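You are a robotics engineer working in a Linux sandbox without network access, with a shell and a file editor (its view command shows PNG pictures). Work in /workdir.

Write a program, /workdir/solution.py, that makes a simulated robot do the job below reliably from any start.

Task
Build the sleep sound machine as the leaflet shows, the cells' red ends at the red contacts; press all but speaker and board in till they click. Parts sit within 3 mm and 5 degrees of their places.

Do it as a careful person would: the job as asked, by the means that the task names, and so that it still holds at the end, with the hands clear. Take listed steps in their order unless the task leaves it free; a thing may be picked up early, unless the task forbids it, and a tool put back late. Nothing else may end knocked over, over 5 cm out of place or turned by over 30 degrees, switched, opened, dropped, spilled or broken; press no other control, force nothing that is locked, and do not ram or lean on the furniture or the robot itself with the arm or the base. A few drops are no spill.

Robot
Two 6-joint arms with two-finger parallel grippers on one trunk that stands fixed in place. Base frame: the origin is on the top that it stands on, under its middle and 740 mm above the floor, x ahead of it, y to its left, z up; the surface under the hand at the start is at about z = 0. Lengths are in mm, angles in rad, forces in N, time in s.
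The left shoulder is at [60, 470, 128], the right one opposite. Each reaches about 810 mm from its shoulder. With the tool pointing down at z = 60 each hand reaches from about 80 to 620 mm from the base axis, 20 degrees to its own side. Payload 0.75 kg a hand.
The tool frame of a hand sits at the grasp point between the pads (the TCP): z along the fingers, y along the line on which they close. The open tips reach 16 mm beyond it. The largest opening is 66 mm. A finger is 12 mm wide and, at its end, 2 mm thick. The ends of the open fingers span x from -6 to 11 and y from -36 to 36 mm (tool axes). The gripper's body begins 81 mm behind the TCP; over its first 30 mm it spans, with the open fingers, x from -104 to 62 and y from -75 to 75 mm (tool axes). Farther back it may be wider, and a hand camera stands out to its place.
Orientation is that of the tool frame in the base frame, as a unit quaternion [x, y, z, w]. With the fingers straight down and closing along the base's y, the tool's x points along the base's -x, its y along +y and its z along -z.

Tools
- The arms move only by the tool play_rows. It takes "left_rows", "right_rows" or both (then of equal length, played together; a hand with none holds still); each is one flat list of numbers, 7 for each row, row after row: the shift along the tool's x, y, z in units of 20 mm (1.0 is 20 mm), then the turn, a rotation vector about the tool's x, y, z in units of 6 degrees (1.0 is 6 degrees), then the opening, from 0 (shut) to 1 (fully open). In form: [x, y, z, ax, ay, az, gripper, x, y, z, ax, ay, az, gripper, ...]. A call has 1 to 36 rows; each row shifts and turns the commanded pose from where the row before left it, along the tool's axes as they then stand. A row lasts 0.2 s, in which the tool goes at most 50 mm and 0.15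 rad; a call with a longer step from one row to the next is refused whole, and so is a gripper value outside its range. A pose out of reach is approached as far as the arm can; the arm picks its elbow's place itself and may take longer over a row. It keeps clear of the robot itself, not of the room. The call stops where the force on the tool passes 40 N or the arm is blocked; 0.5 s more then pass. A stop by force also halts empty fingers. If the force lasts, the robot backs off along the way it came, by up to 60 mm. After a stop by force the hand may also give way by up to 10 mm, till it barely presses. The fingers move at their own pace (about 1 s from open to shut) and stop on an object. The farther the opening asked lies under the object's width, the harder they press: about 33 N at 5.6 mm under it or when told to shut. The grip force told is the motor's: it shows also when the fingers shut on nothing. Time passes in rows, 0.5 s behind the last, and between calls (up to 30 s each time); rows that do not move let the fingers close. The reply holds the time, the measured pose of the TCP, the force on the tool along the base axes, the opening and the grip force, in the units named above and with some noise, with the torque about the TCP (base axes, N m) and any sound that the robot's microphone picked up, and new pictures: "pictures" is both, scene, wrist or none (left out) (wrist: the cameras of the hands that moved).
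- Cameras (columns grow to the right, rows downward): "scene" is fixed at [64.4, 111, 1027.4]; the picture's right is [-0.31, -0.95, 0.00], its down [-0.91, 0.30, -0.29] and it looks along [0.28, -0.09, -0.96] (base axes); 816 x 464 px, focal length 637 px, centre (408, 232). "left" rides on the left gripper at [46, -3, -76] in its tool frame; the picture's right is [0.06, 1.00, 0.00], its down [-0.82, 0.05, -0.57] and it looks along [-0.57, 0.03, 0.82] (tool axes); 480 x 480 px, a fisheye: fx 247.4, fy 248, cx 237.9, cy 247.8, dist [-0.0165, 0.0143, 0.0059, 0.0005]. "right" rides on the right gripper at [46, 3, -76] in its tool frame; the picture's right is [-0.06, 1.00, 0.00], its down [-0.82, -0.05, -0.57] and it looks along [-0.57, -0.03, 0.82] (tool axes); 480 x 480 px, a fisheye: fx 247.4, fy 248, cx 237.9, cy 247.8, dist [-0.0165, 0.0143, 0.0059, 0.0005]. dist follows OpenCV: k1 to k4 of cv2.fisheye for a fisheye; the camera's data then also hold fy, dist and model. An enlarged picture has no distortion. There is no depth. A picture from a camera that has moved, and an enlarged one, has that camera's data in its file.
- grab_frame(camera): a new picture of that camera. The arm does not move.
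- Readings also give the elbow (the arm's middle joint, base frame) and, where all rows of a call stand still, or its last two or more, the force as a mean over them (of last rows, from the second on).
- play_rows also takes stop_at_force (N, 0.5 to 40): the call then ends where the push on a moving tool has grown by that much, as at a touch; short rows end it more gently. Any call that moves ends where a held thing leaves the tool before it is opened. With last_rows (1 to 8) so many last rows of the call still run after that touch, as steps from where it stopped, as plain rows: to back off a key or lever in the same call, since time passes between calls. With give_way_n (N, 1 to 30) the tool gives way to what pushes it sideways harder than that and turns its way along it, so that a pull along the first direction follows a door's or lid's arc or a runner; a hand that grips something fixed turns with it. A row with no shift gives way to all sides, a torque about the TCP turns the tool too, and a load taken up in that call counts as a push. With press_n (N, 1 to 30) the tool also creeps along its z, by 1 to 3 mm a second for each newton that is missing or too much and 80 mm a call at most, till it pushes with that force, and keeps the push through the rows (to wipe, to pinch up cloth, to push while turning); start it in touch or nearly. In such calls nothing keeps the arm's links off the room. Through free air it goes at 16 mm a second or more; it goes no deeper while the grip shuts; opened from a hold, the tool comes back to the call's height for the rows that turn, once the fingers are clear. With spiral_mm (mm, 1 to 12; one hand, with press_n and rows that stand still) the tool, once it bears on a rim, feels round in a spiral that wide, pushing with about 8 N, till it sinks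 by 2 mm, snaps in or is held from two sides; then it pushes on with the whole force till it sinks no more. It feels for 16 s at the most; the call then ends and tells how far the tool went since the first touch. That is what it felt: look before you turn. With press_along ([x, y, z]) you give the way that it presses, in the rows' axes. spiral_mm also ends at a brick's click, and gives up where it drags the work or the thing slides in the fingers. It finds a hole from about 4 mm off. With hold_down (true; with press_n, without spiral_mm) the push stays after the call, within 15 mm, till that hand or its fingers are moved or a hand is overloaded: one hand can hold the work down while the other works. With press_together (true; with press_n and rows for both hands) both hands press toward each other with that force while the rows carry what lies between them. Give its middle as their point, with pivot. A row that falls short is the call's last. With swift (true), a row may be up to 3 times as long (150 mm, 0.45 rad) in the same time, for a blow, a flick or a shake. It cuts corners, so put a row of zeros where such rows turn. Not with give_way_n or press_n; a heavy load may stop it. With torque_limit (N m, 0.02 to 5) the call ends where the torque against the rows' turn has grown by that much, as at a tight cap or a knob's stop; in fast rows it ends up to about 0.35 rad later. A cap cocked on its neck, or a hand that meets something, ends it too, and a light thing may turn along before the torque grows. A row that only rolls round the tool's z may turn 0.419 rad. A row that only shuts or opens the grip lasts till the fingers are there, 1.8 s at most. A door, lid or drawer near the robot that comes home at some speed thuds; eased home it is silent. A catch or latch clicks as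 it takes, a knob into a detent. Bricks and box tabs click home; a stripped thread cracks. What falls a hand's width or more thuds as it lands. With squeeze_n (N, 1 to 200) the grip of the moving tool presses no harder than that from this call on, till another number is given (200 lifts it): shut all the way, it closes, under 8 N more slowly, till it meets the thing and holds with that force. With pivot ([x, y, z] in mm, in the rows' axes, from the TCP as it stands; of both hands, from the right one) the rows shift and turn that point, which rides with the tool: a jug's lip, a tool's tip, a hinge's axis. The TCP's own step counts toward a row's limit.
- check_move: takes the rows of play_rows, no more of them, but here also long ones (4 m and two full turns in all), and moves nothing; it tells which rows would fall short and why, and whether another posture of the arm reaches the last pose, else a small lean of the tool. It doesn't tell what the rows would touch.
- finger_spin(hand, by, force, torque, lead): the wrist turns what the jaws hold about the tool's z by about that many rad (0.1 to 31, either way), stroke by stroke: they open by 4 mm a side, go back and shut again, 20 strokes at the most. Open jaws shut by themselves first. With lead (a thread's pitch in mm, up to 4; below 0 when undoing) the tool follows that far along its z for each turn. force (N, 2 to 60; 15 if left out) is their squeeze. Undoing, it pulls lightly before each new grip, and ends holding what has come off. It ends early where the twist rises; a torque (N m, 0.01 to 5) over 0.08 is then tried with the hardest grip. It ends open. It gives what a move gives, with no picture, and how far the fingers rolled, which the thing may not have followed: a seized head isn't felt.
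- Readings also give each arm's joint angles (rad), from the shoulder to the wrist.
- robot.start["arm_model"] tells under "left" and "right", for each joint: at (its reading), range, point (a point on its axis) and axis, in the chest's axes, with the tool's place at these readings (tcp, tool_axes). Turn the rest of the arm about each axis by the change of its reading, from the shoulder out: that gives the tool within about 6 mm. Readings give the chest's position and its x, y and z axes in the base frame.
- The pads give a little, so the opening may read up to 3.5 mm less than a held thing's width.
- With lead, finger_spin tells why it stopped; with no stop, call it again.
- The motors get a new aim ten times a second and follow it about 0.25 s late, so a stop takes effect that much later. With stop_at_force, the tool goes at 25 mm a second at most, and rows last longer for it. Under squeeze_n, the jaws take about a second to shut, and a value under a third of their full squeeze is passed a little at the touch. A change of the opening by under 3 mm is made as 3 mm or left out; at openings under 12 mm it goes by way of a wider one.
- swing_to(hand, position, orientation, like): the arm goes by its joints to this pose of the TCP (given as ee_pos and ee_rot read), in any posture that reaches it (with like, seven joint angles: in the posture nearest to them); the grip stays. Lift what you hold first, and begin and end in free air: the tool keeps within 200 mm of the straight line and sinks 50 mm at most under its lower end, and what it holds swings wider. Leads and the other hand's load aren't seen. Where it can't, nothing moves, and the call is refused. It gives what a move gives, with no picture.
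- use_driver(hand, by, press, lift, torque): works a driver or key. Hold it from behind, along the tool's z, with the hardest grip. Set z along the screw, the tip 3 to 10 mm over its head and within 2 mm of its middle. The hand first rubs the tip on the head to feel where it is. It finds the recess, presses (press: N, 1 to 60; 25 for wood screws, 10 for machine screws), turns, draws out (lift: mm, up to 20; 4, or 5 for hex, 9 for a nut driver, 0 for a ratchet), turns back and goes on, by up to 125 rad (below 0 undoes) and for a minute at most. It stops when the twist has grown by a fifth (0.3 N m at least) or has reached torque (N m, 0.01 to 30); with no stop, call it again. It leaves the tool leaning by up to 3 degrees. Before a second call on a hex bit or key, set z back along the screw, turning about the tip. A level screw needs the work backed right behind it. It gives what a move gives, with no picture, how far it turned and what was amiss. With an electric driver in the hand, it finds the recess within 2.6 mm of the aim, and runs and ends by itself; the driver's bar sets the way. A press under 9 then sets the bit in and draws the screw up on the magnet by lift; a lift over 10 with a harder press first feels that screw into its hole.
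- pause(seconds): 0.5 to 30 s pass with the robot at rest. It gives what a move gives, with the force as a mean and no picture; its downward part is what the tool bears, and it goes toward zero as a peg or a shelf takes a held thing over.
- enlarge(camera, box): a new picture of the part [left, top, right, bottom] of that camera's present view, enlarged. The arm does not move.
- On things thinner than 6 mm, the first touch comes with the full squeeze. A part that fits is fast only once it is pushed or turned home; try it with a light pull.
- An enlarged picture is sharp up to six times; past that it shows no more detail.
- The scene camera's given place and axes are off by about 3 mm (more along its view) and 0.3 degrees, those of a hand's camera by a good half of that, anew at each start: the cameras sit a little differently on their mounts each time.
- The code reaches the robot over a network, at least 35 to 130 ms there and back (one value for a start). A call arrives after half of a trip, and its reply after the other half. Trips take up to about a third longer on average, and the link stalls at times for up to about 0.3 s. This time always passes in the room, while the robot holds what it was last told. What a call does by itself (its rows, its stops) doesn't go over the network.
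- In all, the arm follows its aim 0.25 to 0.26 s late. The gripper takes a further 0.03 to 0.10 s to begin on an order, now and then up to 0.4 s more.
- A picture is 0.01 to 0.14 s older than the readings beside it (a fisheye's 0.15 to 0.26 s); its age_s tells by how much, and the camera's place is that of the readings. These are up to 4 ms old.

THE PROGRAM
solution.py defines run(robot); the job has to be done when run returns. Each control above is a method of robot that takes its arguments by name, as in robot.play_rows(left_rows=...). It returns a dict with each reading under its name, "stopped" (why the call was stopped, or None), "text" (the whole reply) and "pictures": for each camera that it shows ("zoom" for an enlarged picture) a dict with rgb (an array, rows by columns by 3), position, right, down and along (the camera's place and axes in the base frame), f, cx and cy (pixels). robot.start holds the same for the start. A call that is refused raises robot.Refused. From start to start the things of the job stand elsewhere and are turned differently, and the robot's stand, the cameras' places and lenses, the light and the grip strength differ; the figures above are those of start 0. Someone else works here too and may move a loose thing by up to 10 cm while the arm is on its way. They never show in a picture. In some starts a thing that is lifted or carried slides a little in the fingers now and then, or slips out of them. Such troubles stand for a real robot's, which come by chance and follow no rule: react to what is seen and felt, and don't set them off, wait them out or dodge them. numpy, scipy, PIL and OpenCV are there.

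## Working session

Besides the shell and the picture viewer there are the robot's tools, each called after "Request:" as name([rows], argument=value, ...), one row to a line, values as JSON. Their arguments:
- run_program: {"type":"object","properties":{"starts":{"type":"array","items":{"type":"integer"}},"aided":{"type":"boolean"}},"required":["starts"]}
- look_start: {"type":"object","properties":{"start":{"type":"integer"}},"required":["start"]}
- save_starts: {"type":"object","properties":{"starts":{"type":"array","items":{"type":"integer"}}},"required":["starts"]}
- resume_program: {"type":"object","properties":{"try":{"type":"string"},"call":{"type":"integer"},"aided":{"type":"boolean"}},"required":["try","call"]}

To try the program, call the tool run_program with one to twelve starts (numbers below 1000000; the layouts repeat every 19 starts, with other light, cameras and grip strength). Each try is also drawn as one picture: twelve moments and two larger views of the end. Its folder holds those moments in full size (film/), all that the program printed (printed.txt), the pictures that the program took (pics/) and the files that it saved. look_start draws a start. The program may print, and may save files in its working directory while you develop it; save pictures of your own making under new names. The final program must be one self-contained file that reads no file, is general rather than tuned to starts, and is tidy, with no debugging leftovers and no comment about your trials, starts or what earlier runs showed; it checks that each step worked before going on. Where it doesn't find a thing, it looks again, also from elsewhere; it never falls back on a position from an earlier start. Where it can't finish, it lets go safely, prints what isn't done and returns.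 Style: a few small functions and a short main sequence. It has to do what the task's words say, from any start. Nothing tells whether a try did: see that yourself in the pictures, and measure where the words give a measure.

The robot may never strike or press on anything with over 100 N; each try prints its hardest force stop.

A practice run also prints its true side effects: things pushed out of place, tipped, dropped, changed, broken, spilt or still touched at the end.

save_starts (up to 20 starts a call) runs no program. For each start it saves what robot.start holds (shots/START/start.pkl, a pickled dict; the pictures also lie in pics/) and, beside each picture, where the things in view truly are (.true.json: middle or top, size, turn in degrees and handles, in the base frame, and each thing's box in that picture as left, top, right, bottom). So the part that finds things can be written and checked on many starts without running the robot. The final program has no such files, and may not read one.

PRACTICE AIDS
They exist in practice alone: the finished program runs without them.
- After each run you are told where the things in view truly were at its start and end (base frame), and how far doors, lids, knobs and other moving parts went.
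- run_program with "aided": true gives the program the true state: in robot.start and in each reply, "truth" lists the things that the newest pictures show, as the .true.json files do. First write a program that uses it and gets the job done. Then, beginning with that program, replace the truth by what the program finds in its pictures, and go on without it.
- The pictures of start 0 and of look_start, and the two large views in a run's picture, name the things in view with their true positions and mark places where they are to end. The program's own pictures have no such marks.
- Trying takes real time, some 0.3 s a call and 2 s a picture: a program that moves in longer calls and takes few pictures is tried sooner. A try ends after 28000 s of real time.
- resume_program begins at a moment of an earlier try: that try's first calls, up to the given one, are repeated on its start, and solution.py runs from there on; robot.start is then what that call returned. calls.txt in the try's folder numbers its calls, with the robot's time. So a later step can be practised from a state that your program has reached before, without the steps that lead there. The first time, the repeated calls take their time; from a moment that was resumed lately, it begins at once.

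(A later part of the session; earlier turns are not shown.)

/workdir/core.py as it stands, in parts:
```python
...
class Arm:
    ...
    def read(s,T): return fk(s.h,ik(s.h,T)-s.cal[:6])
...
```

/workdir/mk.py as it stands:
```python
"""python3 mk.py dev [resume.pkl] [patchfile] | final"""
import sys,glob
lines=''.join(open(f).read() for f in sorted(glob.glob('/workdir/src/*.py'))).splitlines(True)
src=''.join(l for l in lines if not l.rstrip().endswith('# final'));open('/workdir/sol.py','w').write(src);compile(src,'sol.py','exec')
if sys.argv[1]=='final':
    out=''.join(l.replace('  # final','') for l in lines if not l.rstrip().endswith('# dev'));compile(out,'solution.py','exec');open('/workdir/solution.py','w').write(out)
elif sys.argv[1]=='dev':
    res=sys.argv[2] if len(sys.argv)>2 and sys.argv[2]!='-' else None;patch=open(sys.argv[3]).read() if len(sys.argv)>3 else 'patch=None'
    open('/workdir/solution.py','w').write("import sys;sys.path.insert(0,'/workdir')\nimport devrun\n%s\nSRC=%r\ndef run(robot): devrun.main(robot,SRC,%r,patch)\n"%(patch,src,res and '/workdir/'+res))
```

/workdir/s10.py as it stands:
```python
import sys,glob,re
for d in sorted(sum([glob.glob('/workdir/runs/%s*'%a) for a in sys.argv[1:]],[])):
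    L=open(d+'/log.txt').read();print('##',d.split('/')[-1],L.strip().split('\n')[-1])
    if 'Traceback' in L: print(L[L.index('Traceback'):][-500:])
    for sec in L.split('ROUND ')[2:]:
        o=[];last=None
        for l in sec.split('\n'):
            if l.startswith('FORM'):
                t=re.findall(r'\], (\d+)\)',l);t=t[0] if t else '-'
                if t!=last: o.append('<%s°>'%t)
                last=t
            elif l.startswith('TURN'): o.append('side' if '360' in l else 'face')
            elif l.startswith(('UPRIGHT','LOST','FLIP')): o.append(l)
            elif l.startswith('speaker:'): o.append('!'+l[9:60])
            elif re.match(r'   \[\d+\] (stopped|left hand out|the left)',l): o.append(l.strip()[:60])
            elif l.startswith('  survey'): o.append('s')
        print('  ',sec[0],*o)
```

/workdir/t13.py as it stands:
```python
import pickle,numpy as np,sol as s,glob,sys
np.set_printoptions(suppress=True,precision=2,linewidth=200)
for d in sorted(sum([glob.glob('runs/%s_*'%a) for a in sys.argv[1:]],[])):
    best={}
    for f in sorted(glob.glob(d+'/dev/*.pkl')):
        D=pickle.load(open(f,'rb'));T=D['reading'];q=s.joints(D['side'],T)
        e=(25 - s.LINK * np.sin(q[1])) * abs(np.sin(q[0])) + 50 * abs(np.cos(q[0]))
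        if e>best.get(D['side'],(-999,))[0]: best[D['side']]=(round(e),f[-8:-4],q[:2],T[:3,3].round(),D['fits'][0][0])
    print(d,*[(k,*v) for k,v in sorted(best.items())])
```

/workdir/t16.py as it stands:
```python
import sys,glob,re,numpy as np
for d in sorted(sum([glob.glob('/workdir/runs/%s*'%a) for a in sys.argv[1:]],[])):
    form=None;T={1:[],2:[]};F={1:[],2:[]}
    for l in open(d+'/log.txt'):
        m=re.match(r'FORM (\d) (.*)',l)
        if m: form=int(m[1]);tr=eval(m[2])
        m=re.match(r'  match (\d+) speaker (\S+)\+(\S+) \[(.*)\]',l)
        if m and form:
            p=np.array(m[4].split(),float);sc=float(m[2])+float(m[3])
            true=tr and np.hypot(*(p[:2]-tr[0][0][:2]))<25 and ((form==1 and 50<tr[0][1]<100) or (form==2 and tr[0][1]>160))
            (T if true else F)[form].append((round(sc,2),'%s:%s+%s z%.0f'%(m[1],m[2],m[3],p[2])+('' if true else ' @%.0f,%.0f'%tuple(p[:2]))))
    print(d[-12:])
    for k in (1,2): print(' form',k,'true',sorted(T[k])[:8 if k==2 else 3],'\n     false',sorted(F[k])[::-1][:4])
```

Request:
run_program(starts=[0,2,3,13], aided=true)

```text
start 0: the program ran to its end; ended at 569 s after 231 calls; force stops 0; side effects: none; picture: runs/051_start0/film.png
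truly, at the start (base frame, mm): sound machine chassis middle [357.0, 25.0, 17.0], turned 17.0 degrees; small speaker middle [273.0, 222.0, 19.0], turned -89.0 degrees; circuit board middle [371.0, 354.0, 25.0], turned 169.0 degrees; lithium cell middle [248.0, 327.0, 11.0], turned -89.0 degrees; lithium cell middle [293.0, 328.0, 11.0], turned 91.0 degrees; sound machine cover middle [389.0, -260.0, 25.0], turned -96.0 degrees; speaker grille middle [292.0, -195.0, 12.0], turned -96.0 degrees; sound cartridge middle [318.0, -313.0, 23.0], turned -96.0 degrees; power button middle [316.0, -258.0, 11.0], turned -96.0 degrees; control knob middle [267.0, -248.0, 12.0], turned -96.0 degrees; control knob middle [166.0, -340.0, 8.0], turned -150.0 degrees; cover tray middle [332.0, -254.0, 6.0], turned -96.0 degrees; cell tray middle [319.0, 276.0, 7.0], turned -89.0 degrees; leaflet middle [584.0, 38.0, 133.0], turned -95.0 degrees
truly, at the end (base frame, mm): sound machine chassis middle [357.0, 25.0, 17.0], turned 17.0 degrees; small speaker middle [308.0, 263.0, 19.0], turned 97.0 degrees; circuit board middle [373.0, 353.0, 25.0], turned 170.0 degrees; lithium cell middle [249.0, 325.0, 11.0], turned -89.0 degrees; lithium cell middle [294.0, 327.0, 11.0], turned 91.0 degrees; sound machine cover middle [389.0, -260.0, 25.0], turned -96.0 degrees; speaker grille middle [292.0, -195.0, 12.0], turned -96.0 degrees; sound cartridge middle [318.0, -313.0, 23.0], turned -96.0 degrees; power button middle [316.0, -258.0, 11.0], turned -96.0 degrees; control knob middle [267.0, -248.0, 12.0], turned -96.0 degrees; control knob middle [166.0, -340.0, 8.0], turned -150.0 degrees; cell tray middle [321.0, 274.0, 7.0], turned -89.0 degrees; cover tray middle [332.0, -254.0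, 6.0], turned -96.0 degrees

start 2: the program ran to its end; ended at 516 s after 209 calls; force stops 0; side effects: none; picture: runs/051_start2/film.png
truly, at the start (base frame, mm): sound machine chassis middle [258.0, -24.0, 17.0], turned -89.0 degrees; small speaker middle [189.0, 190.0, 19.0], turned -88.0 degrees; circuit board middle [158.0, 345.0, 25.0], turned 170.0 degrees; lithium cell middle [163.0, 293.0, 11.0], turned -88.0 degrees; lithium cell middle [208.0, 296.0, 11.0], turned 92.0 degrees; sound machine cover middle [278.0, -265.0, 25.0], turned -90.0 degrees; speaker grille middle [175.0, -210.0, 12.0], turned -90.0 degrees; sound cartridge middle [212.0, -325.0, 23.0], turned -90.0 degrees; power button middle [205.0, -270.0, 11.0], turned -90.0 degrees; control knob middle [155.0, -265.0, 12.0], turned -90.0 degrees; control knob middle [70.0, -295.0, 8.0], turned 86.0 degrees; leaflet middle [501.0, -41.0, 133.0], turned -90.0 degrees; cover tray middle [220.0, -265.0, 6.0], turned -90.0 degrees; cell tray middle [235.0, 244.0, 7.0], turned -88.0 degrees
truly, at the end (base frame, mm): sound machine chassis middle [258.0, -24.0, 17.0], turned -89.0 degrees; small speaker middle [206.0, 196.0, 19.0], turned -98.0 degrees; circuit board middle [158.0, 344.0, 25.0], turned 170.0 degrees; lithium cell middle [164.0, 292.0, 11.0], turned -88.0 degrees; lithium cell middle [209.0, 295.0, 11.0], turned 92.0 degrees; sound machine cover middle [278.0, -265.0, 25.0], turned -90.0 degrees; speaker grille middle [175.0, -210.0, 12.0], turned -90.0 degrees; sound cartridge middle [212.0, -325.0, 23.0], turned -90.0 degrees; power button middle [205.0, -270.0, 11.0], turned -90.0 degrees; control knob middle [155.0, -265.0, 12.0], turned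 -90.0 degrees; control knob middle [70.0, -295.0, 8.0], turned 86.0 degrees; cell tray middle [236.0, 243.0, 7.0], turned -87.0 degrees; cover tray middle [220.0, -265.0, 6.0], turned -90.0 degrees; leaflet middle [501.0, -41.0, 133.0], turned -90.0 degrees

start 3: the program ran to its end; ended at 595 s after 231 calls; force stops 0; side effects: none; picture: runs/051_start3/film.png
truly, at the start (base frame, mm): sound machine chassis middle [288.0, 6.0, 17.0], turned -46.0 degrees; small speaker middle [224.0, 241.0, 19.0], turned -94.0 degrees; circuit board middle [347.0, 197.0, 24.0], turned -38.0 degrees; lithium cell middle [209.0, 348.0, 11.0], turned -94.0 degrees; lithium cell middle [254.0, 345.0, 11.0], turned 86.0 degrees; sound machine cover middle [324.0, -234.0, 25.0], turned -104.0 degrees; speaker grille middle [237.0, -156.0, 12.0], turned -104.0 degrees; sound cartridge middle [246.0, -276.0, 23.0], turned -104.0 degrees; power button middle [252.0, -221.0, 11.0], turned -104.0 degrees; control knob middle [205.0, -205.0, 12.0], turned -104.0 degrees; control knob middle [163.0, -251.0, 12.0], turned -121.0 degrees; cover tray middle [268.0, -220.0, 6.0], turned -104.0 degrees; leaflet middle [533.0, 27.0, 133.0], turned -87.0 degrees; cell tray middle [275.0, 290.0, 7.0], turned -94.0 degrees
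truly, at the end (base frame, mm): sound machine chassis middle [288.0, 6.0, 17.0], turned -46.0 degrees; small speaker middle [244.0, 236.0, 19.0], turned 177.0 degrees; circuit board middle [348.0, 196.0, 24.0], turned -38.0 degrees; lithium cell middle [210.0, 346.0, 11.0], turned -93.0 degrees; lithium cell middle [255.0, 343.0, 11.0], turned 87.0 degrees; sound machine cover middle [324.0, -234.0, 25.0], turned -104.0 degrees; speaker grille middle [237.0, -156.0, 12.0], turned -104.0 degrees; sound cartridge middle [246.0, -276.0, 23.0], turned -104.0 degrees; power button middle [252.0, -221.0, 11.0], turned -104.0 degrees; control knob middle [205.0, -205.0, 12.0], turned -104.0 degrees; control knob middle [163.0, -251.0, 12.0], turned -121.0 degrees; cell tray middle [276.0, 289.0, 7.0], turned -93.0 degrees; cover tray middle [268.0, -220.0, 6.0], turned -104.0 degrees

start 13: the program ran to its end; ended at 554 s after 224 calls; force stops 0; side effects: none; picture: runs/051_start13/film.png
truly, at the start (base frame, mm): sound machine chassis middle [273.0, 74.0, 17.0], turned 26.0 degrees; small speaker middle [243.0, 244.0, 19.0], turned -85.0 degrees; circuit board middle [315.0, 336.0, 28.0], turned -100.0 degrees; lithium cell middle [212.0, 347.0, 11.0], turned -85.0 degrees; lithium cell middle [257.0, 351.0, 11.0], turned 95.0 degrees; sound machine cover middle [338.0, -207.0, 25.0], turned -91.0 degrees; speaker grille middle [236.0, -149.0, 12.0], turned -91.0 degrees; sound cartridge middle [271.0, -265.0, 23.0], turned -91.0 degrees; power button middle [265.0, -210.0, 11.0], turned -91.0 degrees; control knob middle [215.0, -204.0, 12.0], turned -91.0 degrees; control knob middle [78.0, -311.0, 8.0], turned -13.0 degrees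; cell tray middle [286.0, 300.0, 7.0], turned -85.0 degrees; leaflet middle [525.0, -7.0, 133.0], turned -88.0 degrees; cover tray middle [280.0, -205.0, 6.0], turned -91.0 degrees
truly, at the end (base frame, mm): sound machine chassis middle [273.0, 74.0, 17.0], turned 26.0 degrees; small speaker middle [292.0, 264.0, 19.0], turned 35.0 degrees; circuit board middle [316.0, 334.0, 28.0], turned -100.0 degrees; lithium cell middle [213.0, 345.0, 11.0], turned -85.0 degrees; lithium cell middle [258.0, 349.0, 11.0], turned 95.0 degrees; sound machine cover middle [338.0, -207.0, 25.0], turned -91.0 degrees; speaker grille middle [236.0, -149.0, 12.0], turned -91.0 degrees; sound cartridge middle [271.0, -265.0, 23.0], turned -91.0 degrees; power button middle [265.0, -210.0, 11.0], turned -91.0 degrees; control knob middle [215.0, -204.0, 12.0], turned -91.0 degrees; control knob middle [78.0, -311.0, 8.0], turned -13.0 degrees; cell tray middle [287.0, 299.0, 7.0], turned -85.0 degrees; cover tray middle [280.0, -205.0, 6.0], turned -91.0 degrees
```

```bash
cd /workdir && python3 s10.py 051; python3 t16.py 051 | grep -v "form 2" | grep -v "false \[\]"; python3 t13.py 051 | sed 's/array//g'
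```

```text
## 051_start0 END t 568 calls 231
   1 <61°> s !no speaker is to be seen s side <0°> s !the speaker is no longer under the hand s UPRIGHT
   2 <61°> s side <0°> s UPRIGHT
   3 <61°> s side <0°> s UPRIGHT
   4 <61°> s side <0°> s UPRIGHT
## 051_start13 END t 554 calls 224
   1 <61°> s !no speaker is to be seen s side <0°> s UPRIGHT
   2 <61°> s side <0°> s UPRIGHT
   3 <61°> s side <0°> s UPRIGHT
   4 <61°> s side <0°> s UPRIGHT
## 051_start2 END t 516 calls 209
   1 <61°> s !no speaker is to be seen s s s side <0°> s !the speaker is no longer under the hand s UPRIGHT
   2 <62°> s side <0°> s UPRIGHT
   3 <0°> s UPRIGHT
   4 <61°> s side <0°> s UPRIGHT
## 051_start3 END t 595 calls 231
   1 <61°> s !no speaker is to be seen s side <0°> s UPRIGHT
   2 <61°> s side <0°> s UPRIGHT
   3 <61°> s !no speaker is to be seen s s side <0°> s UPRIGHT
   4 <61°> s side <0°> s UPRIGHT
s/051_start0
 form 1 true [(1.98, '135:1.11+0.87 z22'), (2.05, '178:1.16+0.89 z24'), (2.07, '92:1.21+0.86 z24')] 
     false [(1.03, '41:0.59+0.44 z-4 @407,348'), (0.96, '41:0.62+0.34 z47 @328,351'), (0.92, '135:0.59+0.33 z-2 @340,362'), (0.91, '178:0.60+0.31 z-8 @349,361')]
/051_start13
 form 1 true [(1.88, '127:1.19+0.69 z9'), (2.11, '171:1.27+0.84 z24'), (2.12, '84:1.24+0.88 z25')] 
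     false [(1.09, '171:0.68+0.41 z30 @330,317'), (1.06, '127:0.67+0.39 z37 @329,318'), (1.05, '41:0.60+0.45 z12 @335,324'), (1.04, '84:0.66+0.38 z34 @331,321')]
s/051_start2
 form 1 true [(1.22, '41:0.78+0.44 z-4'), (1.99, '45:1.06+0.93 z24'), (2.05, '96:1.12+0.93 z26')] 
     false [(1.46, '41:1.06+0.40 z17 @436,186'), (1.37, '41:0.85+0.52 z52 @192,296'), (1.1, '45:0.59+0.51 z27 @144,339'), (1.08, '158:0.87+0.21 z27 @182,180')]
s/051_start3
 form 1 true [(1.75, '127:1.11+0.64 z-8'), (1.8, '180:0.81+0.99 z28'), (2.11, '178:1.19+0.92 z25')] 
     false [(1.05, '41:0.60+0.45 z35 @356,209'), (1.04, '84:0.60+0.44 z72 @340,208'), (1.04, '178:0.63+0.41 z31 @358,205'), (1.03, '84:0.63+0.40 z33 @311,221')]
runs/051_start0 ('left', 89, '0045', ([ 0.72, -0.18]), ([245., 243.,  83.]), 'speaker')
runs/051_start13 ('left', 93, '0043', ([ 0.94, -0.18]), ([265., 244.,  97.]), 'speaker')
runs/051_start2 ('left', 75, '0043', ([ 0.36, -0.18]), ([365., 339., 225.]), 'speaker')
runs/051_start3 ('left', 102, '0182', ([ 1.03, -0.22]), ([238., 245.,  79.]), 'speaker')
```

```bash
cd /workdir && for d in 051_start0 051_start2; do grep -B9 -A8 "no longer under" runs/$d/log.txt | grep -v "cell 0\|board 0" | cut -c1-150; echo; done; python3 mk.py final; awk 'length>120' solution.py; python3 -m pyflakes solution.py 2>&1 | head; wc -l solution.py; grep -n "note(\|# dev\|# final" solution.py; cp solution.py cand_v4.py
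```

```text
  match 68 speaker 0.53+0.21 [380.  340.8   3.5] -0
  survey [247.65 239.48] [('cell', 294, 328), ('cell', 248, 327), ('speaker', 250, 240), ('board', 372, 352)]
  plan speaker 0.0 axis [ 0.  0. -1.] w 45
FORM 0 [([250.0, 239.0, 19.0], 0)]
  match 70 speaker 0.87+1.20 [250.4 239.5   3.8] -0
  match 70 speaker 0.37+0.14 [217.1 265.4   0.4] -0
  plan speaker 0.0 axis [ 0.  0. -1.] w 45
  fit 72 speaker 0.09 [-0.77 -1.21  0.2   0.01 -0.01  0.  ]
speaker: the speaker is no longer under the hand
FORM 0 [([311.0, 232.0, 19.0], 0)]
  match 76 speaker 1.03+1.01 [312.2 232.    2.8] -0
  match 76 speaker 0.62+0.29 [338.5 346.4   4.6] -0
  match 76 speaker 0.53+0.24 [381.4 340.8   3.4] -0

  match 72 speaker 0.28+0.20 [164.8 335.6   3.9] 0
  match 72 speaker 0.26+0.17 [121.8 290.8   3.9] 0
  survey [160.45 186.6 ] [('cell', 170, 297), ('cell', 215, 301), ('speaker', 164, 187), ('board', 163, 349)]
  plan speaker 0.0 axis [ 0.  0. -1.] w 45
FORM 0 [([155.0, 183.0, 19.0], 0)]
  match 74 speaker 0.60+1.14 [163.9 187.1   4.2] 0
  plan speaker 0.0 axis [ 0.  0. -1.] w 45
  fit 76 speaker 0.10 [-1.57 -1.21  0.58  0.01 -0.01  0.  ]
speaker: the speaker is no longer under the hand
FORM 0 [([201.0, 182.0, 19.0], 0)]
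  match 80 speaker 1.08+1.29 [210.2 187.6   2.4] 0
  match 80 speaker 0.29+0.20 [163.2 328.8   4. ] -0
  survey [163.7  186.78] [('cell', 215, 301), ('cell', 169, 297), ('speaker', 210, 188), ('board', 163, 349)]

python3.13: No module named pyflakes
1180 solution.py
```

```bash
cd /workdir && python3 - <<'E'
import ast,collections,re
src=open('solution.py').read();t=ast.parse(src)
names=collections.Counter(re.findall(r'\w+',src))
for n in ast.walk(t):
    if isinstance(n,(ast.FunctionDef,ast.ClassDef)) and names[n.name]<2: print('unused',n.name)
    if isinstance(n,ast.Name) and isinstance(n.ctx,ast.Store) and names[n.id]<2: print('unused',n.id)
    if isinstance(n,ast.alias) and names[(n.asname or n.name)]<2: print('unused',n.name)
E
```

```text
(no output)
```

Request:
run_program(starts=[3001,3002,3003,3004,3005,3006,3007,3008,3009,3010,3011,3012])

```text
start 3001: the program ran to its end; ended at 2313 s after 1065 calls; force stops 3, the hardest at 50 N; side effects: none; picture: runs/052_start3001/film.png
truly, at the start (base frame, mm): sound machine chassis middle [299.0, 7.0, 17.0], turned -44.0 degrees; small speaker middle [228.0, 220.0, 19.0], turned -86.0 degrees; circuit board middle [362.0, 176.0, 25.0], turned 160.0 degrees; lithium cell middle [198.0, 323.0, 11.0], turned -86.0 degrees; lithium cell middle [243.0, 327.0, 11.0], turned 94.0 degrees; sound machine cover middle [333.0, -198.0, 25.0], turned -89.0 degrees; speaker grille middle [229.0, -144.0, 12.0], turned -89.0 degrees; sound cartridge middle [268.0, -259.0, 23.0], turned -89.0 degrees; power button middle [260.0, -204.0, 11.0], turned -89.0 degrees; control knob middle [210.0, -199.0, 12.0], turned -89.0 degrees; control knob middle [107.0, -328.0, 8.0], turned 82.0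 degrees; cover tray middle [275.0, -199.0, 6.0], turned -89.0 degrees; leaflet middle [542.0, 3.0, 133.0], turned -92.0 degrees; cell tray middle [272.0, 275.0, 7.0], turned -86.0 degrees
truly, at the end (base frame, mm): sound machine chassis middle [300.0, 5.0, 17.0], turned -44.0 degrees; small speaker middle [231.0, 211.0, 19.0], turned -87.0 degrees; circuit board middle [363.0, 178.0, 25.0], turned 160.0 degrees; lithium cell middle [311.0, -24.0, 17.0], turned -43.0 degrees; lithium cell middle [220.0, 263.0, 11.0], turned 7.0 degrees; sound machine cover middle [333.0, -198.0, 25.0], turned -89.0 degrees; speaker grille middle [229.0, -144.0, 12.0], turned -89.0 degrees; sound cartridge middle [268.0, -259.0, 23.0], turned -89.0 degrees; power button middle [260.0, -204.0, 11.0], turned -89.0 degrees; control knob middle [210.0, -199.0, 12.0], turned -89.0 degrees; control knob middle [107.0, -328.0, 8.0], turned 82.0 degrees; cell tray middle [273.0, 277.0, 7.0], turned -86.0 degrees; cover tray middle [275.0, -199.0, 6.0], turned -89.0 degrees
cell: the cell does not go into its seat
cell: the cell does not go into its seat
cell: the cell is no longer under the hand
cell: the fingers are 0.0 mm apart on the cell
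cell: the cell does not go into its seat
cell: the cell does not go into its seat
cell: the cell does not go into its seat
cell: the cell does not go into its seat
cell: the cell does not go into its seat
Stopped: the cell could not be fitted. Not fitted: cell, speaker, board, cover, grille, cartridge, button, knob, knob

start 3002: the program ran to its end; ended at 2936 s after 1321 calls; force stops 1, the hardest at 45 N; side effects: none; picture: runs/052_start3002/film.png
truly, at the start (base frame, mm): sound machine chassis middle [357.0, 25.0, 17.0], turned 17.0 degrees; small speaker middle [273.0, 222.0, 19.0], turned -89.0 degrees; circuit board middle [371.0, 354.0, 25.0], turned 169.0 degrees; lithium cell middle [248.0, 327.0, 11.0], turned -89.0 degrees; lithium cell middle [293.0, 328.0, 11.0], turned 91.0 degrees; sound machine cover middle [389.0, -260.0, 25.0], turned -96.0 degrees; speaker grille middle [292.0, -195.0, 12.0], turned -96.0 degrees; sound cartridge middle [318.0, -313.0, 23.0], turned -96.0 degrees; power button middle [316.0, -258.0, 11.0], turned -96.0 degrees; control knob middle [267.0, -248.0, 12.0], turned -96.0 degrees; control knob middle [166.0, -340.0, 8.0], turned -150.0 degrees; cover tray middle [332.0, -254.0, 6.0], turned -96.0 degrees; cell tray middle [319.0, 276.0, 7.0], turned -89.0 degrees; leaflet middle [584.0, 38.0, 133.0], turned -95.0 degrees
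truly, at the end (base frame, mm): sound machine chassis middle [358.0, 27.0, 17.0], turned 17.0 degrees; small speaker middle [272.0, 224.0, 19.0], turned -88.0 degrees; circuit board middle [370.0, 357.0, 25.0], turned 171.0 degrees; lithium cell middle [389.0, 22.0, 17.0], turned 18.0 degrees; lithium cell middle [291.0, 318.0, 11.0], turned 99.0 degrees; sound machine cover middle [389.0, -260.0, 25.0], turned -96.0 degrees; speaker grille middle [292.0, -195.0, 12.0], turned -96.0 degrees; sound cartridge middle [318.0, -313.0, 23.0], turned -96.0 degrees; power button middle [316.0, -258.0, 11.0], turned -96.0 degrees; control knob middle [267.0, -248.0, 12.0], turned -96.0 degrees; control knob middle [166.0, -340.0, 8.0], turned -150.0 degrees; cell tray middle [318.0, 277.0, 7.0], turned -88.0 degrees; cover tray middle [332.0, -254.0, 6.0], turned -96.0 degrees
cell: the cell does not go into its seat
cell: the cell does not go into its seat
cell: the cell does not go into its seat
cell: the cell does not go into its seat
cell: the cell does not go into its seat
cell: the cell does not go into its seat
cell: the cell does not go into its seat
cell: the cell does not go into its seat
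cell: the cell does not go into its seat
Stopped: the cell could not be fitted. Not fitted: cell, speaker, board, cover, grille, cartridge, button, knob, knob

start 3003: the program ran to its end; ended at 2736 s after 1315 calls; force stops 1, the hardest at 47 N; side effects: none; picture: runs/052_start3003/film.png
truly, at the start (base frame, mm): sound machine chassis middle [230.0, 22.0, 17.0], turned 168.0 degrees; small speaker middle [222.0, 233.0, 19.0], turned -90.0 degrees; circuit board middle [350.0, 190.0, 25.0], turned 140.0 degrees; lithium cell middle [200.0, 338.0, 11.0], turned -90.0 degrees; lithium cell middle [245.0, 338.0, 11.0], turned 90.0 degrees; sound machine cover middle [334.0, -208.0, 25.0], turned -86.0 degrees; speaker grille middle [228.0, -160.0, 12.0], turned -86.0 degrees; sound cartridge middle [272.0, -272.0, 23.0], turned -86.0 degrees; power button middle [262.0, -218.0, 11.0], turned -86.0 degrees; control knob middle [212.0, -216.0, 12.0], turned -86.0 degrees; control knob middle [-6.0, -233.0, 8.0], turned -46.0 degrees; leaflet middle [526.0, 63.0, 133.0], turned -92.0 degrees; cover tray middle [276.0, -212.0, 6.0], turned -86.0 degrees; cell tray middle [270.0, 285.0, 7.0], turned -90.0 degrees
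truly, at the end (base frame, mm): sound machine chassis middle [227.0, 39.0, 17.0], turned 163.0 degrees; small speaker middle [224.0, 232.0, 19.0], turned -90.0 degrees; circuit board middle [352.0, 189.0, 25.0], turned 140.0 degrees; lithium cell middle [204.0, 60.0, 17.0], turned 163.0 degrees; lithium cell middle [246.0, 324.0, 11.0], turned 91.0 degrees; sound machine cover middle [334.0, -208.0, 25.0], turned -86.0 degrees; speaker grille middle [228.0, -160.0, 12.0], turned -86.0 degrees; sound cartridge middle [272.0, -272.0, 23.0], turned -86.0 degrees; power button middle [262.0, -218.0, 11.0], turned -86.0 degrees; control knob middle [212.0, -216.0, 12.0], turned -86.0 degrees; control knob middle [-6.0, -233.0, 8.0], turned -46.0 degrees; cell tray middle [272.0, 284.0, 7.0], turned -90.0 degrees; cover tray middle [276.0, -212.0, 6.0], turned -86.0 degrees; leaflet middle [526.0, 63.0, 133.0], turned -92.0 degrees
cell: the cell does not go into its seat
cell: the cell does not go into its seat
cell: the cell does not go into its seat
cell: the cell does not go into its seat
cell: the cell does not go into its seat
cell: the cell does not go into its seat
cell: the cell does not go into its seat
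cell: the cell does not go into its seat
cell: the cell does not go into its seat
Stopped: the cell could not be fitted. Not fitted: cell, speaker, board, cover, grille, cartridge, button, knob, knob

start 3004: the program ran to its end; ended at 2870 s after 1338 calls; force stops 0; side effects: none; picture: runs/052_start3004/film.png
truly, at the start (base frame, mm): sound machine chassis middle [258.0, -24.0, 17.0], turned -89.0 degrees; small speaker middle [189.0, 190.0, 19.0], turned -88.0 degrees; circuit board middle [158.0, 345.0, 25.0], turned 170.0 degrees; lithium cell middle [163.0, 293.0, 11.0], turned -88.0 degrees; lithium cell middle [208.0, 296.0, 11.0], turned 92.0 degrees; sound machine cover middle [278.0, -265.0, 25.0], turned -90.0 degrees; speaker grille middle [175.0, -210.0, 12.0], turned -90.0 degrees; sound cartridge middle [212.0, -325.0, 23.0], turned -90.0 degrees; power button middle [205.0, -270.0, 11.0], turned -90.0 degrees; control knob middle [155.0, -265.0, 12.0], turned -90.0 degrees; control knob middle [70.0, -295.0, 8.0], turned 86.0 degrees; leaflet middle [501.0, -41.0, 133.0], turned -90.0 degrees; cover tray middle [220.0, -265.0, 6.0], turned -90.0 degrees; cell tray middle [235.0, 244.0, 7.0], turned -88.0 degrees
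truly, at the end (base frame, mm): sound machine chassis middle [258.0, -30.0, 17.0], turned -88.0 degrees; small speaker middle [189.0, 190.0, 19.0], turned -87.0 degrees; circuit board middle [155.0, 349.0, 25.0], turned 171.0 degrees; lithium cell middle [246.0, -59.0, 17.0], turned -90.0 degrees; lithium cell middle [208.0, 278.0, 11.0], turned 91.0 degrees; sound machine cover middle [278.0, -265.0, 25.0], turned -90.0 degrees; speaker grille middle [175.0, -210.0, 12.0], turned -90.0 degrees; sound cartridge middle [212.0, -325.0, 23.0], turned -90.0 degrees; power button middle [205.0, -270.0, 11.0], turned -90.0 degrees; control knob middle [155.0, -265.0, 12.0], turned -90.0 degrees; control knob middle [70.0, -295.0, 8.0], turned 86.0 degrees; cell tray middle [235.0, 244.0, 7.0], turned -87.0 degrees; cover tray middle [220.0, -265.0, 6.0], turned -90.0 degrees; leaflet middle [501.0, -41.0, 133.0], turned -90.0 degrees
cell: the cell does not go into its seat
cell: the cell does not go into its seat
cell: the cell does not go into its seat
cell: the cell does not go into its seat
cell: the cell does not go into its seat
cell: the cell does not go into its seat
cell: the cell does not go into its seat
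cell: the cell does not go into its seat
cell: the cell does not go into its seat
Stopped: the cell could not be fitted. Not fitted: cell, speaker, board, cover, grille, cartridge, button, knob, knob

start 3005: the program ran to its end; ended at 2895 s after 1320 calls; force stops 1, the hardest at 42 N; side effects: none; picture: runs/052_start3005/film.png
truly, at the start (base frame, mm): sound machine chassis middle [288.0, 6.0, 17.0], turned -46.0 degrees; small speaker middle [224.0, 241.0, 19.0], turned -94.0 degrees; circuit board middle [347.0, 197.0, 24.0], turned -38.0 degrees; lithium cell middle [209.0, 348.0, 11.0], turned -94.0 degrees; lithium cell middle [254.0, 345.0, 11.0], turned 86.0 degrees; sound machine cover middle [324.0, -234.0, 25.0], turned -104.0 degrees; speaker grille middle [237.0, -156.0, 12.0], turned -104.0 degrees; sound cartridge middle [246.0, -276.0, 23.0], turned -104.0 degrees; power button middle [252.0, -221.0, 11.0], turned -104.0 degrees; control knob middle [205.0, -205.0, 12.0], turned -104.0 degrees; control knob middle [163.0, -251.0, 12.0], turned -121.0 degrees; cover tray middle [268.0, -220.0, 6.0], turned -104.0 degrees; cell tray middle [275.0, 290.0, 7.0], turned -94.0 degrees; leaflet middle [533.0, 27.0, 133.0], turned -87.0 degrees
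truly, at the end (base frame, mm): sound machine chassis middle [297.0, -8.0, 17.0], turned -45.0 degrees; small speaker middle [226.0, 241.0, 19.0], turned -94.0 degrees; circuit board middle [290.0, 267.0, 18.0], turned -47.0 degrees; lithium cell middle [308.0, -37.0, 17.0], turned -43.0 degrees; lithium cell middle [253.0, 321.0, 11.0], turned 86.0 degrees; sound machine cover middle [324.0, -234.0, 25.0], turned -104.0 degrees; speaker grille middle [237.0, -156.0, 12.0], turned -104.0 degrees; sound cartridge middle [246.0, -276.0, 23.0], turned -104.0 degrees; power button middle [252.0, -221.0, 11.0], turned -104.0 degrees; control knob middle [205.0, -205.0, 12.0], turned -104.0 degrees; control knob middle [163.0, -251.0, 12.0], turned -121.0 degrees; cell tray middle [277.0, 290.0, 7.0], turned -94.0 degrees; cover tray middle [268.0, -220.0, 6.0], turned -104.0 degrees
cell: the cell does not go into its seat
cell: the cell does not go into its seat
cell: the cell does not go into its seat
cell: the cell does not go into its seat
cell: the cell does not go into its seat
cell: the cell does not go into its seat
cell: the cell does not go into its seat
cell: the cell does not go into its seat
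cell: the cell does not go into its seat
Stopped: the cell could not be fitted. Not fitted: cell, speaker, board, cover, grille, cartridge, button, knob, knob

start 3006: the program ran to its end; ended at 2947 s after 1348 calls; force stops 0; side effects: none; picture: runs/052_start3006/film.png
truly, at the start (base frame, mm): sound machine chassis middle [269.0, 23.0, 17.0], turned -57.0 degrees; small speaker middle [222.0, 233.0, 19.0], turned -90.0 degrees; circuit board middle [338.0, 180.0, 25.0], turned 76.0 degrees; lithium cell middle [200.0, 338.0, 11.0], turned -90.0 degrees; lithium cell middle [245.0, 338.0, 11.0], turned 90.0 degrees; sound machine cover middle [328.0, -215.0, 25.0], turned -90.0 degrees; speaker grille middle [225.0, -160.0, 12.0], turned -90.0 degrees; sound cartridge middle [262.0, -275.0, 23.0], turned -90.0 degrees; power button middle [255.0, -220.0, 11.0], turned -90.0 degrees; control knob middle [205.0, -215.0, 12.0], turned -90.0 degrees; control knob middle [74.0, -250.0, 8.0], turned -58.0 degrees; cover tray middle [270.0, -215.0, 6.0], turned -90.0 degrees; leaflet middle [549.0, 43.0, 133.0], turned -88.0 degrees; cell tray middle [270.0, 285.0, 7.0], turned -90.0 degrees
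truly, at the end (base frame, mm): sound machine chassis middle [274.0, 14.0, 17.0], turned -57.0 degrees; small speaker middle [220.0, 221.0, 20.0], turned -81.0 degrees; circuit board middle [338.0, 181.0, 25.0], turned 76.0 degrees; lithium cell middle [278.0, -17.0, 17.0], turned -56.0 degrees; lithium cell middle [224.0, 269.0, 11.0], turned 111.0 degrees; sound machine cover middle [328.0, -215.0, 25.0], turned -90.0 degrees; speaker grille middle [225.0, -160.0, 12.0], turned -90.0 degrees; sound cartridge middle [262.0, -275.0, 23.0], turned -90.0 degrees; power button middle [255.0, -220.0, 11.0], turned -90.0 degrees; control knob middle [205.0, -215.0, 12.0], turned -90.0 degrees; control knob middle [74.0, -250.0, 8.0], turned -58.0 degrees; cell tray middle [270.0, 286.0, 7.0], turned -90.0 degrees; cover tray middle [270.0, -215.0, 6.0], turned -90.0 degrees; leaflet middle [549.0, 43.0, 133.0], turned -88.0 degrees
cell: the cell does not go into its seat
cell: the cell does not go into its seat
cell: the cell does not go into its seat
cell: the cell does not go into its seat
cell: the cell does not go into its seat
cell: the cell does not go into its seat
cell: the cell does not go into its seat
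cell: the cell is no longer under the hand
cell: the cell does not go into its seat
Stopped: the cell could not be fitted. Not fitted: cell, speaker, board, cover, grille, cartridge, button, knob, knob

start 3007: the program ran to its end; ended at 2828 s after 1340 calls; force stops 4, the hardest at 48 N; side effects: none; picture: runs/052_start3007/film.png
truly, at the start (base frame, mm): sound machine chassis middle [242.0, 107.0, 17.0], turned -15.0 degrees; small speaker middle [222.0, 237.0, 19.0], turned -93.0 degrees; circuit board middle [346.0, 226.0, 23.0], turned -36.0 degrees; lithium cell middle [204.0, 343.0, 11.0], turned -93.0 degrees; lithium cell middle [249.0, 341.0, 11.0], turned 87.0 degrees; sound machine cover middle [324.0, -195.0, 25.0], turned -95.0 degrees; speaker grille middle [226.0, -131.0, 12.0], turned -95.0 degrees; sound cartridge middle [254.0, -249.0, 23.0], turned -95.0 degrees; power button middle [251.0, -193.0, 11.0], turned -95.0 degrees; control knob middle [202.0, -184.0, 12.0], turned -95.0 degrees; control knob middle [76.0, -319.0, 8.0], turned 20.0 degrees; cell tray middle [272.0, 287.0, 7.0], turned -93.0 degrees; cover tray middle [267.0, -190.0, 6.0], turned -95.0 degrees; leaflet middle [527.0, -12.0, 133.0], turned -92.0 degrees
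truly, at the end (base frame, mm): sound machine chassis middle [237.0, 152.0, 17.0], turned -3.0 degrees; small speaker middle [220.0, 240.0, 19.0], turned -93.0 degrees; circuit board middle [344.0, 229.0, 23.0], turned -36.0 degrees; lithium cell middle [264.0, 138.0, 17.0], turned -3.0 degrees; lithium cell middle [247.0, 323.0, 11.0], turned 91.0 degrees; sound machine cover middle [324.0, -195.0, 25.0], turned -95.0 degrees; speaker grille middle [226.0, -131.0, 12.0], turned -95.0 degrees; sound cartridge middle [254.0, -249.0, 23.0], turned -95.0 degrees; power button middle [251.0, -193.0, 11.0], turned -95.0 degrees; control knob middle [202.0, -184.0, 12.0], turned -95.0 degrees; control knob middle [76.0, -319.0, 8.0], turned 20.0 degrees; cell tray middle [271.0, 290.0, 7.0], turned -93.0 degrees; cover tray middle [267.0, -190.0, 6.0], turned -95.0 degrees
cell: the cell does not go into its seat
cell: the cell does not go into its seat
cell: the cell does not go into its seat
cell: the cell does not go into its seat
cell: the cell does not go into its seat
cell: the cell does not go into its seat
cell: the cell does not go into its seat
cell: the cell does not go into its seat
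cell: the cell does not go into its seat
Stopped: the cell could not be fitted. Not fitted: cell, speaker, board, cover, grille, cartridge, button, knob, knob

start 3008: the program ran to its end; ended at 2840 s after 1339 calls; force stops 0; side effects: none; picture: runs/052_start3008/film.png
truly, at the start (base frame, mm): sound machine chassis middle [244.0, 31.0, 17.0], turned 22.0 degrees; small speaker middle [227.0, 245.0, 19.0], turned -84.0 degrees; circuit board middle [322.0, 392.0, 27.0], turned 51.0 degrees; lithium cell middle [194.0, 347.0, 11.0], turned -84.0 degrees; lithium cell middle [239.0, 351.0, 11.0], turned 96.0 degrees; sound machine cover middle [328.0, -215.0, 25.0], turned -90.0 degrees; speaker grille middle [225.0, -160.0, 12.0], turned -90.0 degrees; sound cartridge middle [262.0, -275.0, 23.0], turned -90.0 degrees; power button middle [255.0, -220.0, 11.0], turned -90.0 degrees; control knob middle [205.0, -215.0, 12.0], turned -90.0 degrees; control knob middle [232.0, -350.0, 8.0], turned 22.0 degrees; leaflet middle [526.0, 12.0, 133.0], turned -94.0 degrees; cell tray middle [269.0, 301.0, 7.0], turned -84.0 degrees; cover tray middle [270.0, -215.0, 6.0], turned -90.0 degrees
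truly, at the end (base frame, mm): sound machine chassis middle [297.0, 6.0, 17.0], turned 29.0 degrees; small speaker middle [226.0, 245.0, 19.0], turned -84.0 degrees; circuit board middle [321.0, 392.0, 27.0], turned 51.0 degrees; lithium cell middle [328.0, 9.0, 17.0], turned 28.0 degrees; lithium cell middle [241.0, 333.0, 11.0], turned 101.0 degrees; sound machine cover middle [328.0, -215.0, 25.0], turned -90.0 degrees; speaker grille middle [225.0, -160.0, 12.0], turned -90.0 degrees; sound cartridge middle [262.0, -275.0, 23.0], turned -90.0 degrees; power button middle [255.0, -220.0, 11.0], turned -90.0 degrees; control knob middle [205.0, -215.0, 12.0], turned -90.0 degrees; control knob middle [232.0, -350.0, 8.0], turned 22.0 degrees; cell tray middle [269.0, 301.0, 7.0], turned -84.0 degrees; cover tray middle [270.0, -215.0, 6.0], turned -90.0 degrees
cell: the cell does not go into its seat
cell: the cell does not go into its seat
cell: the cell does not go into its seat
cell: the cell does not go into its seat
cell: the cell does not go into its seat
cell: the cell does not go into its seat
cell: the cell does not go into its seat
cell: the cell does not go into its seat
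cell: the cell does not go into its seat
Stopped: the cell could not be fitted. Not fitted: cell, speaker, board, cover, grille, cartridge, button, knob, knob

start 3009: the program ran to its end; ended at 2861 s after 1342 calls; force stops 3, the hardest at 47 N; side effects: none; picture: runs/052_start3009/film.png
truly, at the start (base frame, mm): sound machine chassis middle [280.0, 16.0, 17.0], turned -142.0 degrees; small speaker middle [238.0, 232.0, 19.0], turned -88.0 degrees; circuit board middle [348.0, 391.0, 25.0], turned -180.0 degrees; lithium cell middle [213.0, 336.0, 11.0], turned -88.0 degrees; lithium cell middle [258.0, 337.0, 11.0], turned 92.0 degrees; sound machine cover middle [335.0, -210.0, 25.0], turned -91.0 degrees; speaker grille middle [233.0, -153.0, 12.0], turned -91.0 degrees; sound cartridge middle [269.0, -269.0, 23.0], turned -91.0 degrees; power button middle [262.0, -214.0, 11.0], turned -91.0 degrees; control knob middle [212.0, -208.0, 12.0], turned -91.0 degrees; control knob middle [124.0, -276.0, 8.0], turned 79.0 degrees; cover tray middle [277.0, -209.0, 6.0], turned -91.0 degrees; leaflet middle [556.0, 78.0, 133.0], turned -90.0 degrees; cell tray middle [284.0, 285.0, 7.0], turned -88.0 degrees
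truly, at the end (base frame, mm): sound machine chassis middle [271.0, 26.0, 17.0], turned -147.0 degrees; small speaker middle [233.0, 233.0, 19.0], turned -87.0 degrees; circuit board middle [340.0, 395.0, 25.0], turned -179.0 degrees; lithium cell middle [241.0, 22.0, 17.0], turned -148.0 degrees; lithium cell middle [251.0, 322.0, 11.0], turned 95.0 degrees; sound machine cover middle [335.0, -210.0, 25.0], turned -91.0 degrees; speaker grille middle [233.0, -153.0, 12.0], turned -91.0 degrees; sound cartridge middle [269.0, -269.0, 23.0], turned -91.0 degrees; power button middle [262.0, -214.0, 11.0], turned -91.0 degrees; control knob middle [212.0, -208.0, 12.0], turned -91.0 degrees; control knob middle [124.0, -276.0, 8.0], turned 79.0 degrees; cell tray middle [278.0, 288.0, 7.0], turned -87.0 degrees; cover tray middle [277.0, -209.0, 6.0], turned -91.0 degrees; leaflet middle [556.0, 78.0, 133.0], turned -90.0 degrees
cell: the cell does not go into its seat
cell: the cell does not go into its seat
cell: the cell does not go into its seat
cell: the cell does not go into its seat
cell: the cell does not go into its seat
cell: the cell does not go into its seat
cell: the cell does not go into its seat
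cell: the cell does not go into its seat
cell: the cell does not go into its seat
Stopped: the cell could not be fitted. Not fitted: cell, speaker, board, cover, grille, cartridge, button, knob, knob

start 3010: the program ran to its end; ended at 2743 s after 1321 calls; force stops 0; side effects: none; picture: runs/052_start3010/film.png
truly, at the start (base frame, mm): sound machine chassis middle [281.0, -4.0, 17.0], turned 174.0 degrees; small speaker middle [287.0, 206.0, 19.0], turned -87.0 degrees; circuit board middle [439.0, 309.0, 25.0], turned 168.0 degrees; lithium cell middle [261.0, 310.0, 11.0], turned -87.0 degrees; lithium cell middle [306.0, 312.0, 11.0], turned 93.0 degrees; sound machine cover middle [378.0, -265.0, 25.0], turned -90.0 degrees; speaker grille middle [275.0, -210.0, 12.0], turned -90.0 degrees; sound cartridge middle [312.0, -325.0, 23.0], turned -90.0 degrees; power button middle [305.0, -270.0, 11.0], turned -90.0 degrees; control knob middle [255.0, -265.0, 12.0], turned -90.0 degrees; control knob middle [36.0, -286.0, 8.0], turned -25.0 degrees; cover tray middle [320.0, -265.0, 6.0], turned -90.0 degrees; cell tray middle [333.0, 260.0, 7.0], turned -87.0 degrees; leaflet middle [573.0, -14.0, 133.0], turned -89.0 degrees
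truly, at the end (base frame, mm): sound machine chassis middle [268.0, 37.0, 17.0], turned 165.0 degrees; small speaker middle [286.0, 206.0, 19.0], turned -87.0 degrees; circuit board middle [439.0, 310.0, 25.0], turned 168.0 degrees; lithium cell middle [244.0, 57.0, 17.0], turned 166.0 degrees; lithium cell middle [304.0, 296.0, 12.0], turned 125.0 degrees; sound machine cover middle [378.0, -265.0, 25.0], turned -90.0 degrees; speaker grille middle [275.0, -210.0, 12.0], turned -90.0 degrees; sound cartridge middle [312.0, -325.0, 23.0], turned -90.0 degrees; power button middle [305.0, -270.0, 11.0], turned -90.0 degrees; control knob middle [255.0, -265.0, 12.0], turned -90.0 degrees; control knob middle [36.0, -286.0, 8.0], turned -25.0 degrees; cover tray middle [320.0, -265.0, 6.0], turned -90.0 degrees; cell tray middle [331.0, 261.0, 7.0], turned -87.0 degrees
cell: the cell does not go into its seat
cell: the cell does not go into its seat
cell: the cell does not go into its seat
cell: the cell does not go into its seat
cell: the cell does not go into its seat
cell: the cell does not go into its seat
cell: the cell does not go into its seat
cell: the cell does not go into its seat
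cell: the cell does not go into its seat
Stopped: the cell could not be fitted. Not fitted: cell, speaker, board, cover, grille, cartridge, button, knob, knob

start 3011: the program ran to its end; ended at 2836 s after 1320 calls; force stops 0; side effects: none; picture: runs/052_start3011/film.png
truly, at the start (base frame, mm): sound machine chassis middle [302.0, -54.0, 17.0], turned -149.0 degrees; small speaker middle [244.0, 129.0, 19.0], turned -100.0 degrees; circuit board middle [403.0, 217.0, 27.0], turned 115.0 degrees; lithium cell middle [241.0, 236.0, 11.0], turned -100.0 degrees; lithium cell middle [285.0, 229.0, 11.0], turned 80.0 degrees; sound machine cover middle [380.0, -257.0, 25.0], turned -89.0 degrees; speaker grille middle [276.0, -204.0, 12.0], turned -89.0 degrees; sound cartridge middle [315.0, -318.0, 23.0], turned -89.0 degrees; power button middle [307.0, -263.0, 11.0], turned -89.0 degrees; control knob middle [257.0, -259.0, 12.0], turned -89.0 degrees; control knob middle [91.0, -284.0, 8.0], turned 151.0 degrees; cell tray middle [301.0, 172.0, 7.0], turned -100.0 degrees; leaflet middle [598.0, 22.0, 133.0], turned -90.0 degrees; cover tray middle [322.0, -258.0, 6.0], turned -89.0 degrees
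truly, at the end (base frame, mm): sound machine chassis middle [298.0, -47.0, 17.0], turned -152.0 degrees; small speaker middle [242.0, 131.0, 19.0], turned -100.0 degrees; circuit board middle [400.0, 218.0, 27.0], turned 115.0 degrees; lithium cell middle [267.0, -49.0, 17.0], turned -152.0 degrees; lithium cell middle [279.0, 198.0, 11.0], turned 88.0 degrees; sound machine cover middle [380.0, -257.0, 25.0], turned -89.0 degrees; speaker grille middle [276.0, -204.0, 12.0], turned -89.0 degrees; sound cartridge middle [315.0, -318.0, 23.0], turned -89.0 degrees; power button middle [307.0, -263.0, 11.0], turned -89.0 degrees; control knob middle [257.0, -259.0, 12.0], turned -89.0 degrees; control knob middle [91.0, -284.0, 8.0], turned 151.0 degrees; cover tray middle [322.0, -258.0, 6.0], turned -89.0 degrees; cell tray middle [298.0, 174.0, 7.0], turned -100.0 degrees
cell: the cell does not go into its seat
cell: the cell does not go into its seat
cell: the cell does not go into its seat
cell: the cell does not go into its seat
cell: the cell does not go into its seat
cell: the cell does not go into its seat
cell: the cell does not go into its seat
cell: the cell does not go into its seat
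cell: the cell does not go into its seat
Stopped: the cell could not be fitted. Not fitted: cell, speaker, board, cover, grille, cartridge, button, knob, knob

start 3012: the program ran to its end; ended at 2730 s after 1321 calls; force stops 0; side effects: none; picture: runs/052_start3012/film.png
truly, at the start (base frame, mm): sound machine chassis middle [351.0, 25.0, 17.0], turned 164.0 degrees; small speaker middle [282.0, 153.0, 19.0], turned -87.0 degrees; circuit board middle [389.0, 132.0, 22.0], turned 13.0 degrees; lithium cell middle [255.0, 256.0, 11.0], turned -87.0 degrees; lithium cell middle [300.0, 259.0, 11.0], turned 93.0 degrees; sound machine cover middle [378.0, -265.0, 25.0], turned -90.0 degrees; speaker grille middle [275.0, -210.0, 12.0], turned -90.0 degrees; sound cartridge middle [312.0, -325.0, 23.0], turned -90.0 degrees; power button middle [305.0, -270.0, 11.0], turned -90.0 degrees; control knob middle [255.0, -265.0, 12.0], turned -90.0 degrees; control knob middle [253.0, -344.0, 12.0], turned -66.0 degrees; cell tray middle [327.0, 207.0, 7.0], turned -87.0 degrees; leaflet middle [581.0, 81.0, 133.0], turned -92.0 degrees; cover tray middle [320.0, -265.0, 6.0], turned -90.0 degrees
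truly, at the end (base frame, mm): sound machine chassis middle [351.0, 33.0, 17.0], turned 162.0 degrees; small speaker middle [283.0, 151.0, 19.0], turned -87.0 degrees; circuit board middle [390.0, 131.0, 22.0], turned 12.0 degrees; lithium cell middle [328.0, 55.0, 17.0], turned 163.0 degrees; lithium cell middle [302.0, 238.0, 11.0], turned 98.0 degrees; sound machine cover middle [378.0, -265.0, 25.0], turned -90.0 degrees; speaker grille middle [275.0, -210.0, 12.0], turned -90.0 degrees; sound cartridge middle [312.0, -325.0, 23.0], turned -90.0 degrees; power button middle [305.0, -270.0, 11.0], turned -90.0 degrees; control knob middle [255.0, -265.0, 12.0], turned -90.0 degrees; control knob middle [253.0, -344.0, 12.0], turned -66.0 degrees; cover tray middle [320.0, -265.0, 6.0], turned -90.0 degrees; cell tray middle [328.0, 206.0, 7.0], turned -87.0 degrees; leaflet middle [581.0, 81.0, 133.0], turned -92.0 degrees
cell: the cell does not go into its seat
cell: the cell does not go into its seat
cell: the cell does not go into its seat
cell: the cell does not go into its seat
cell: the cell does not go into its seat
cell: the cell does not go into its seat
cell: the cell does not go into its seat
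cell: the cell does not go into its seat
cell: the cell does not go into its seat
Stopped: the cell could not be fitted. Not fitted: cell, speaker, board, cover, grille, cartridge, button, knob, knob
```

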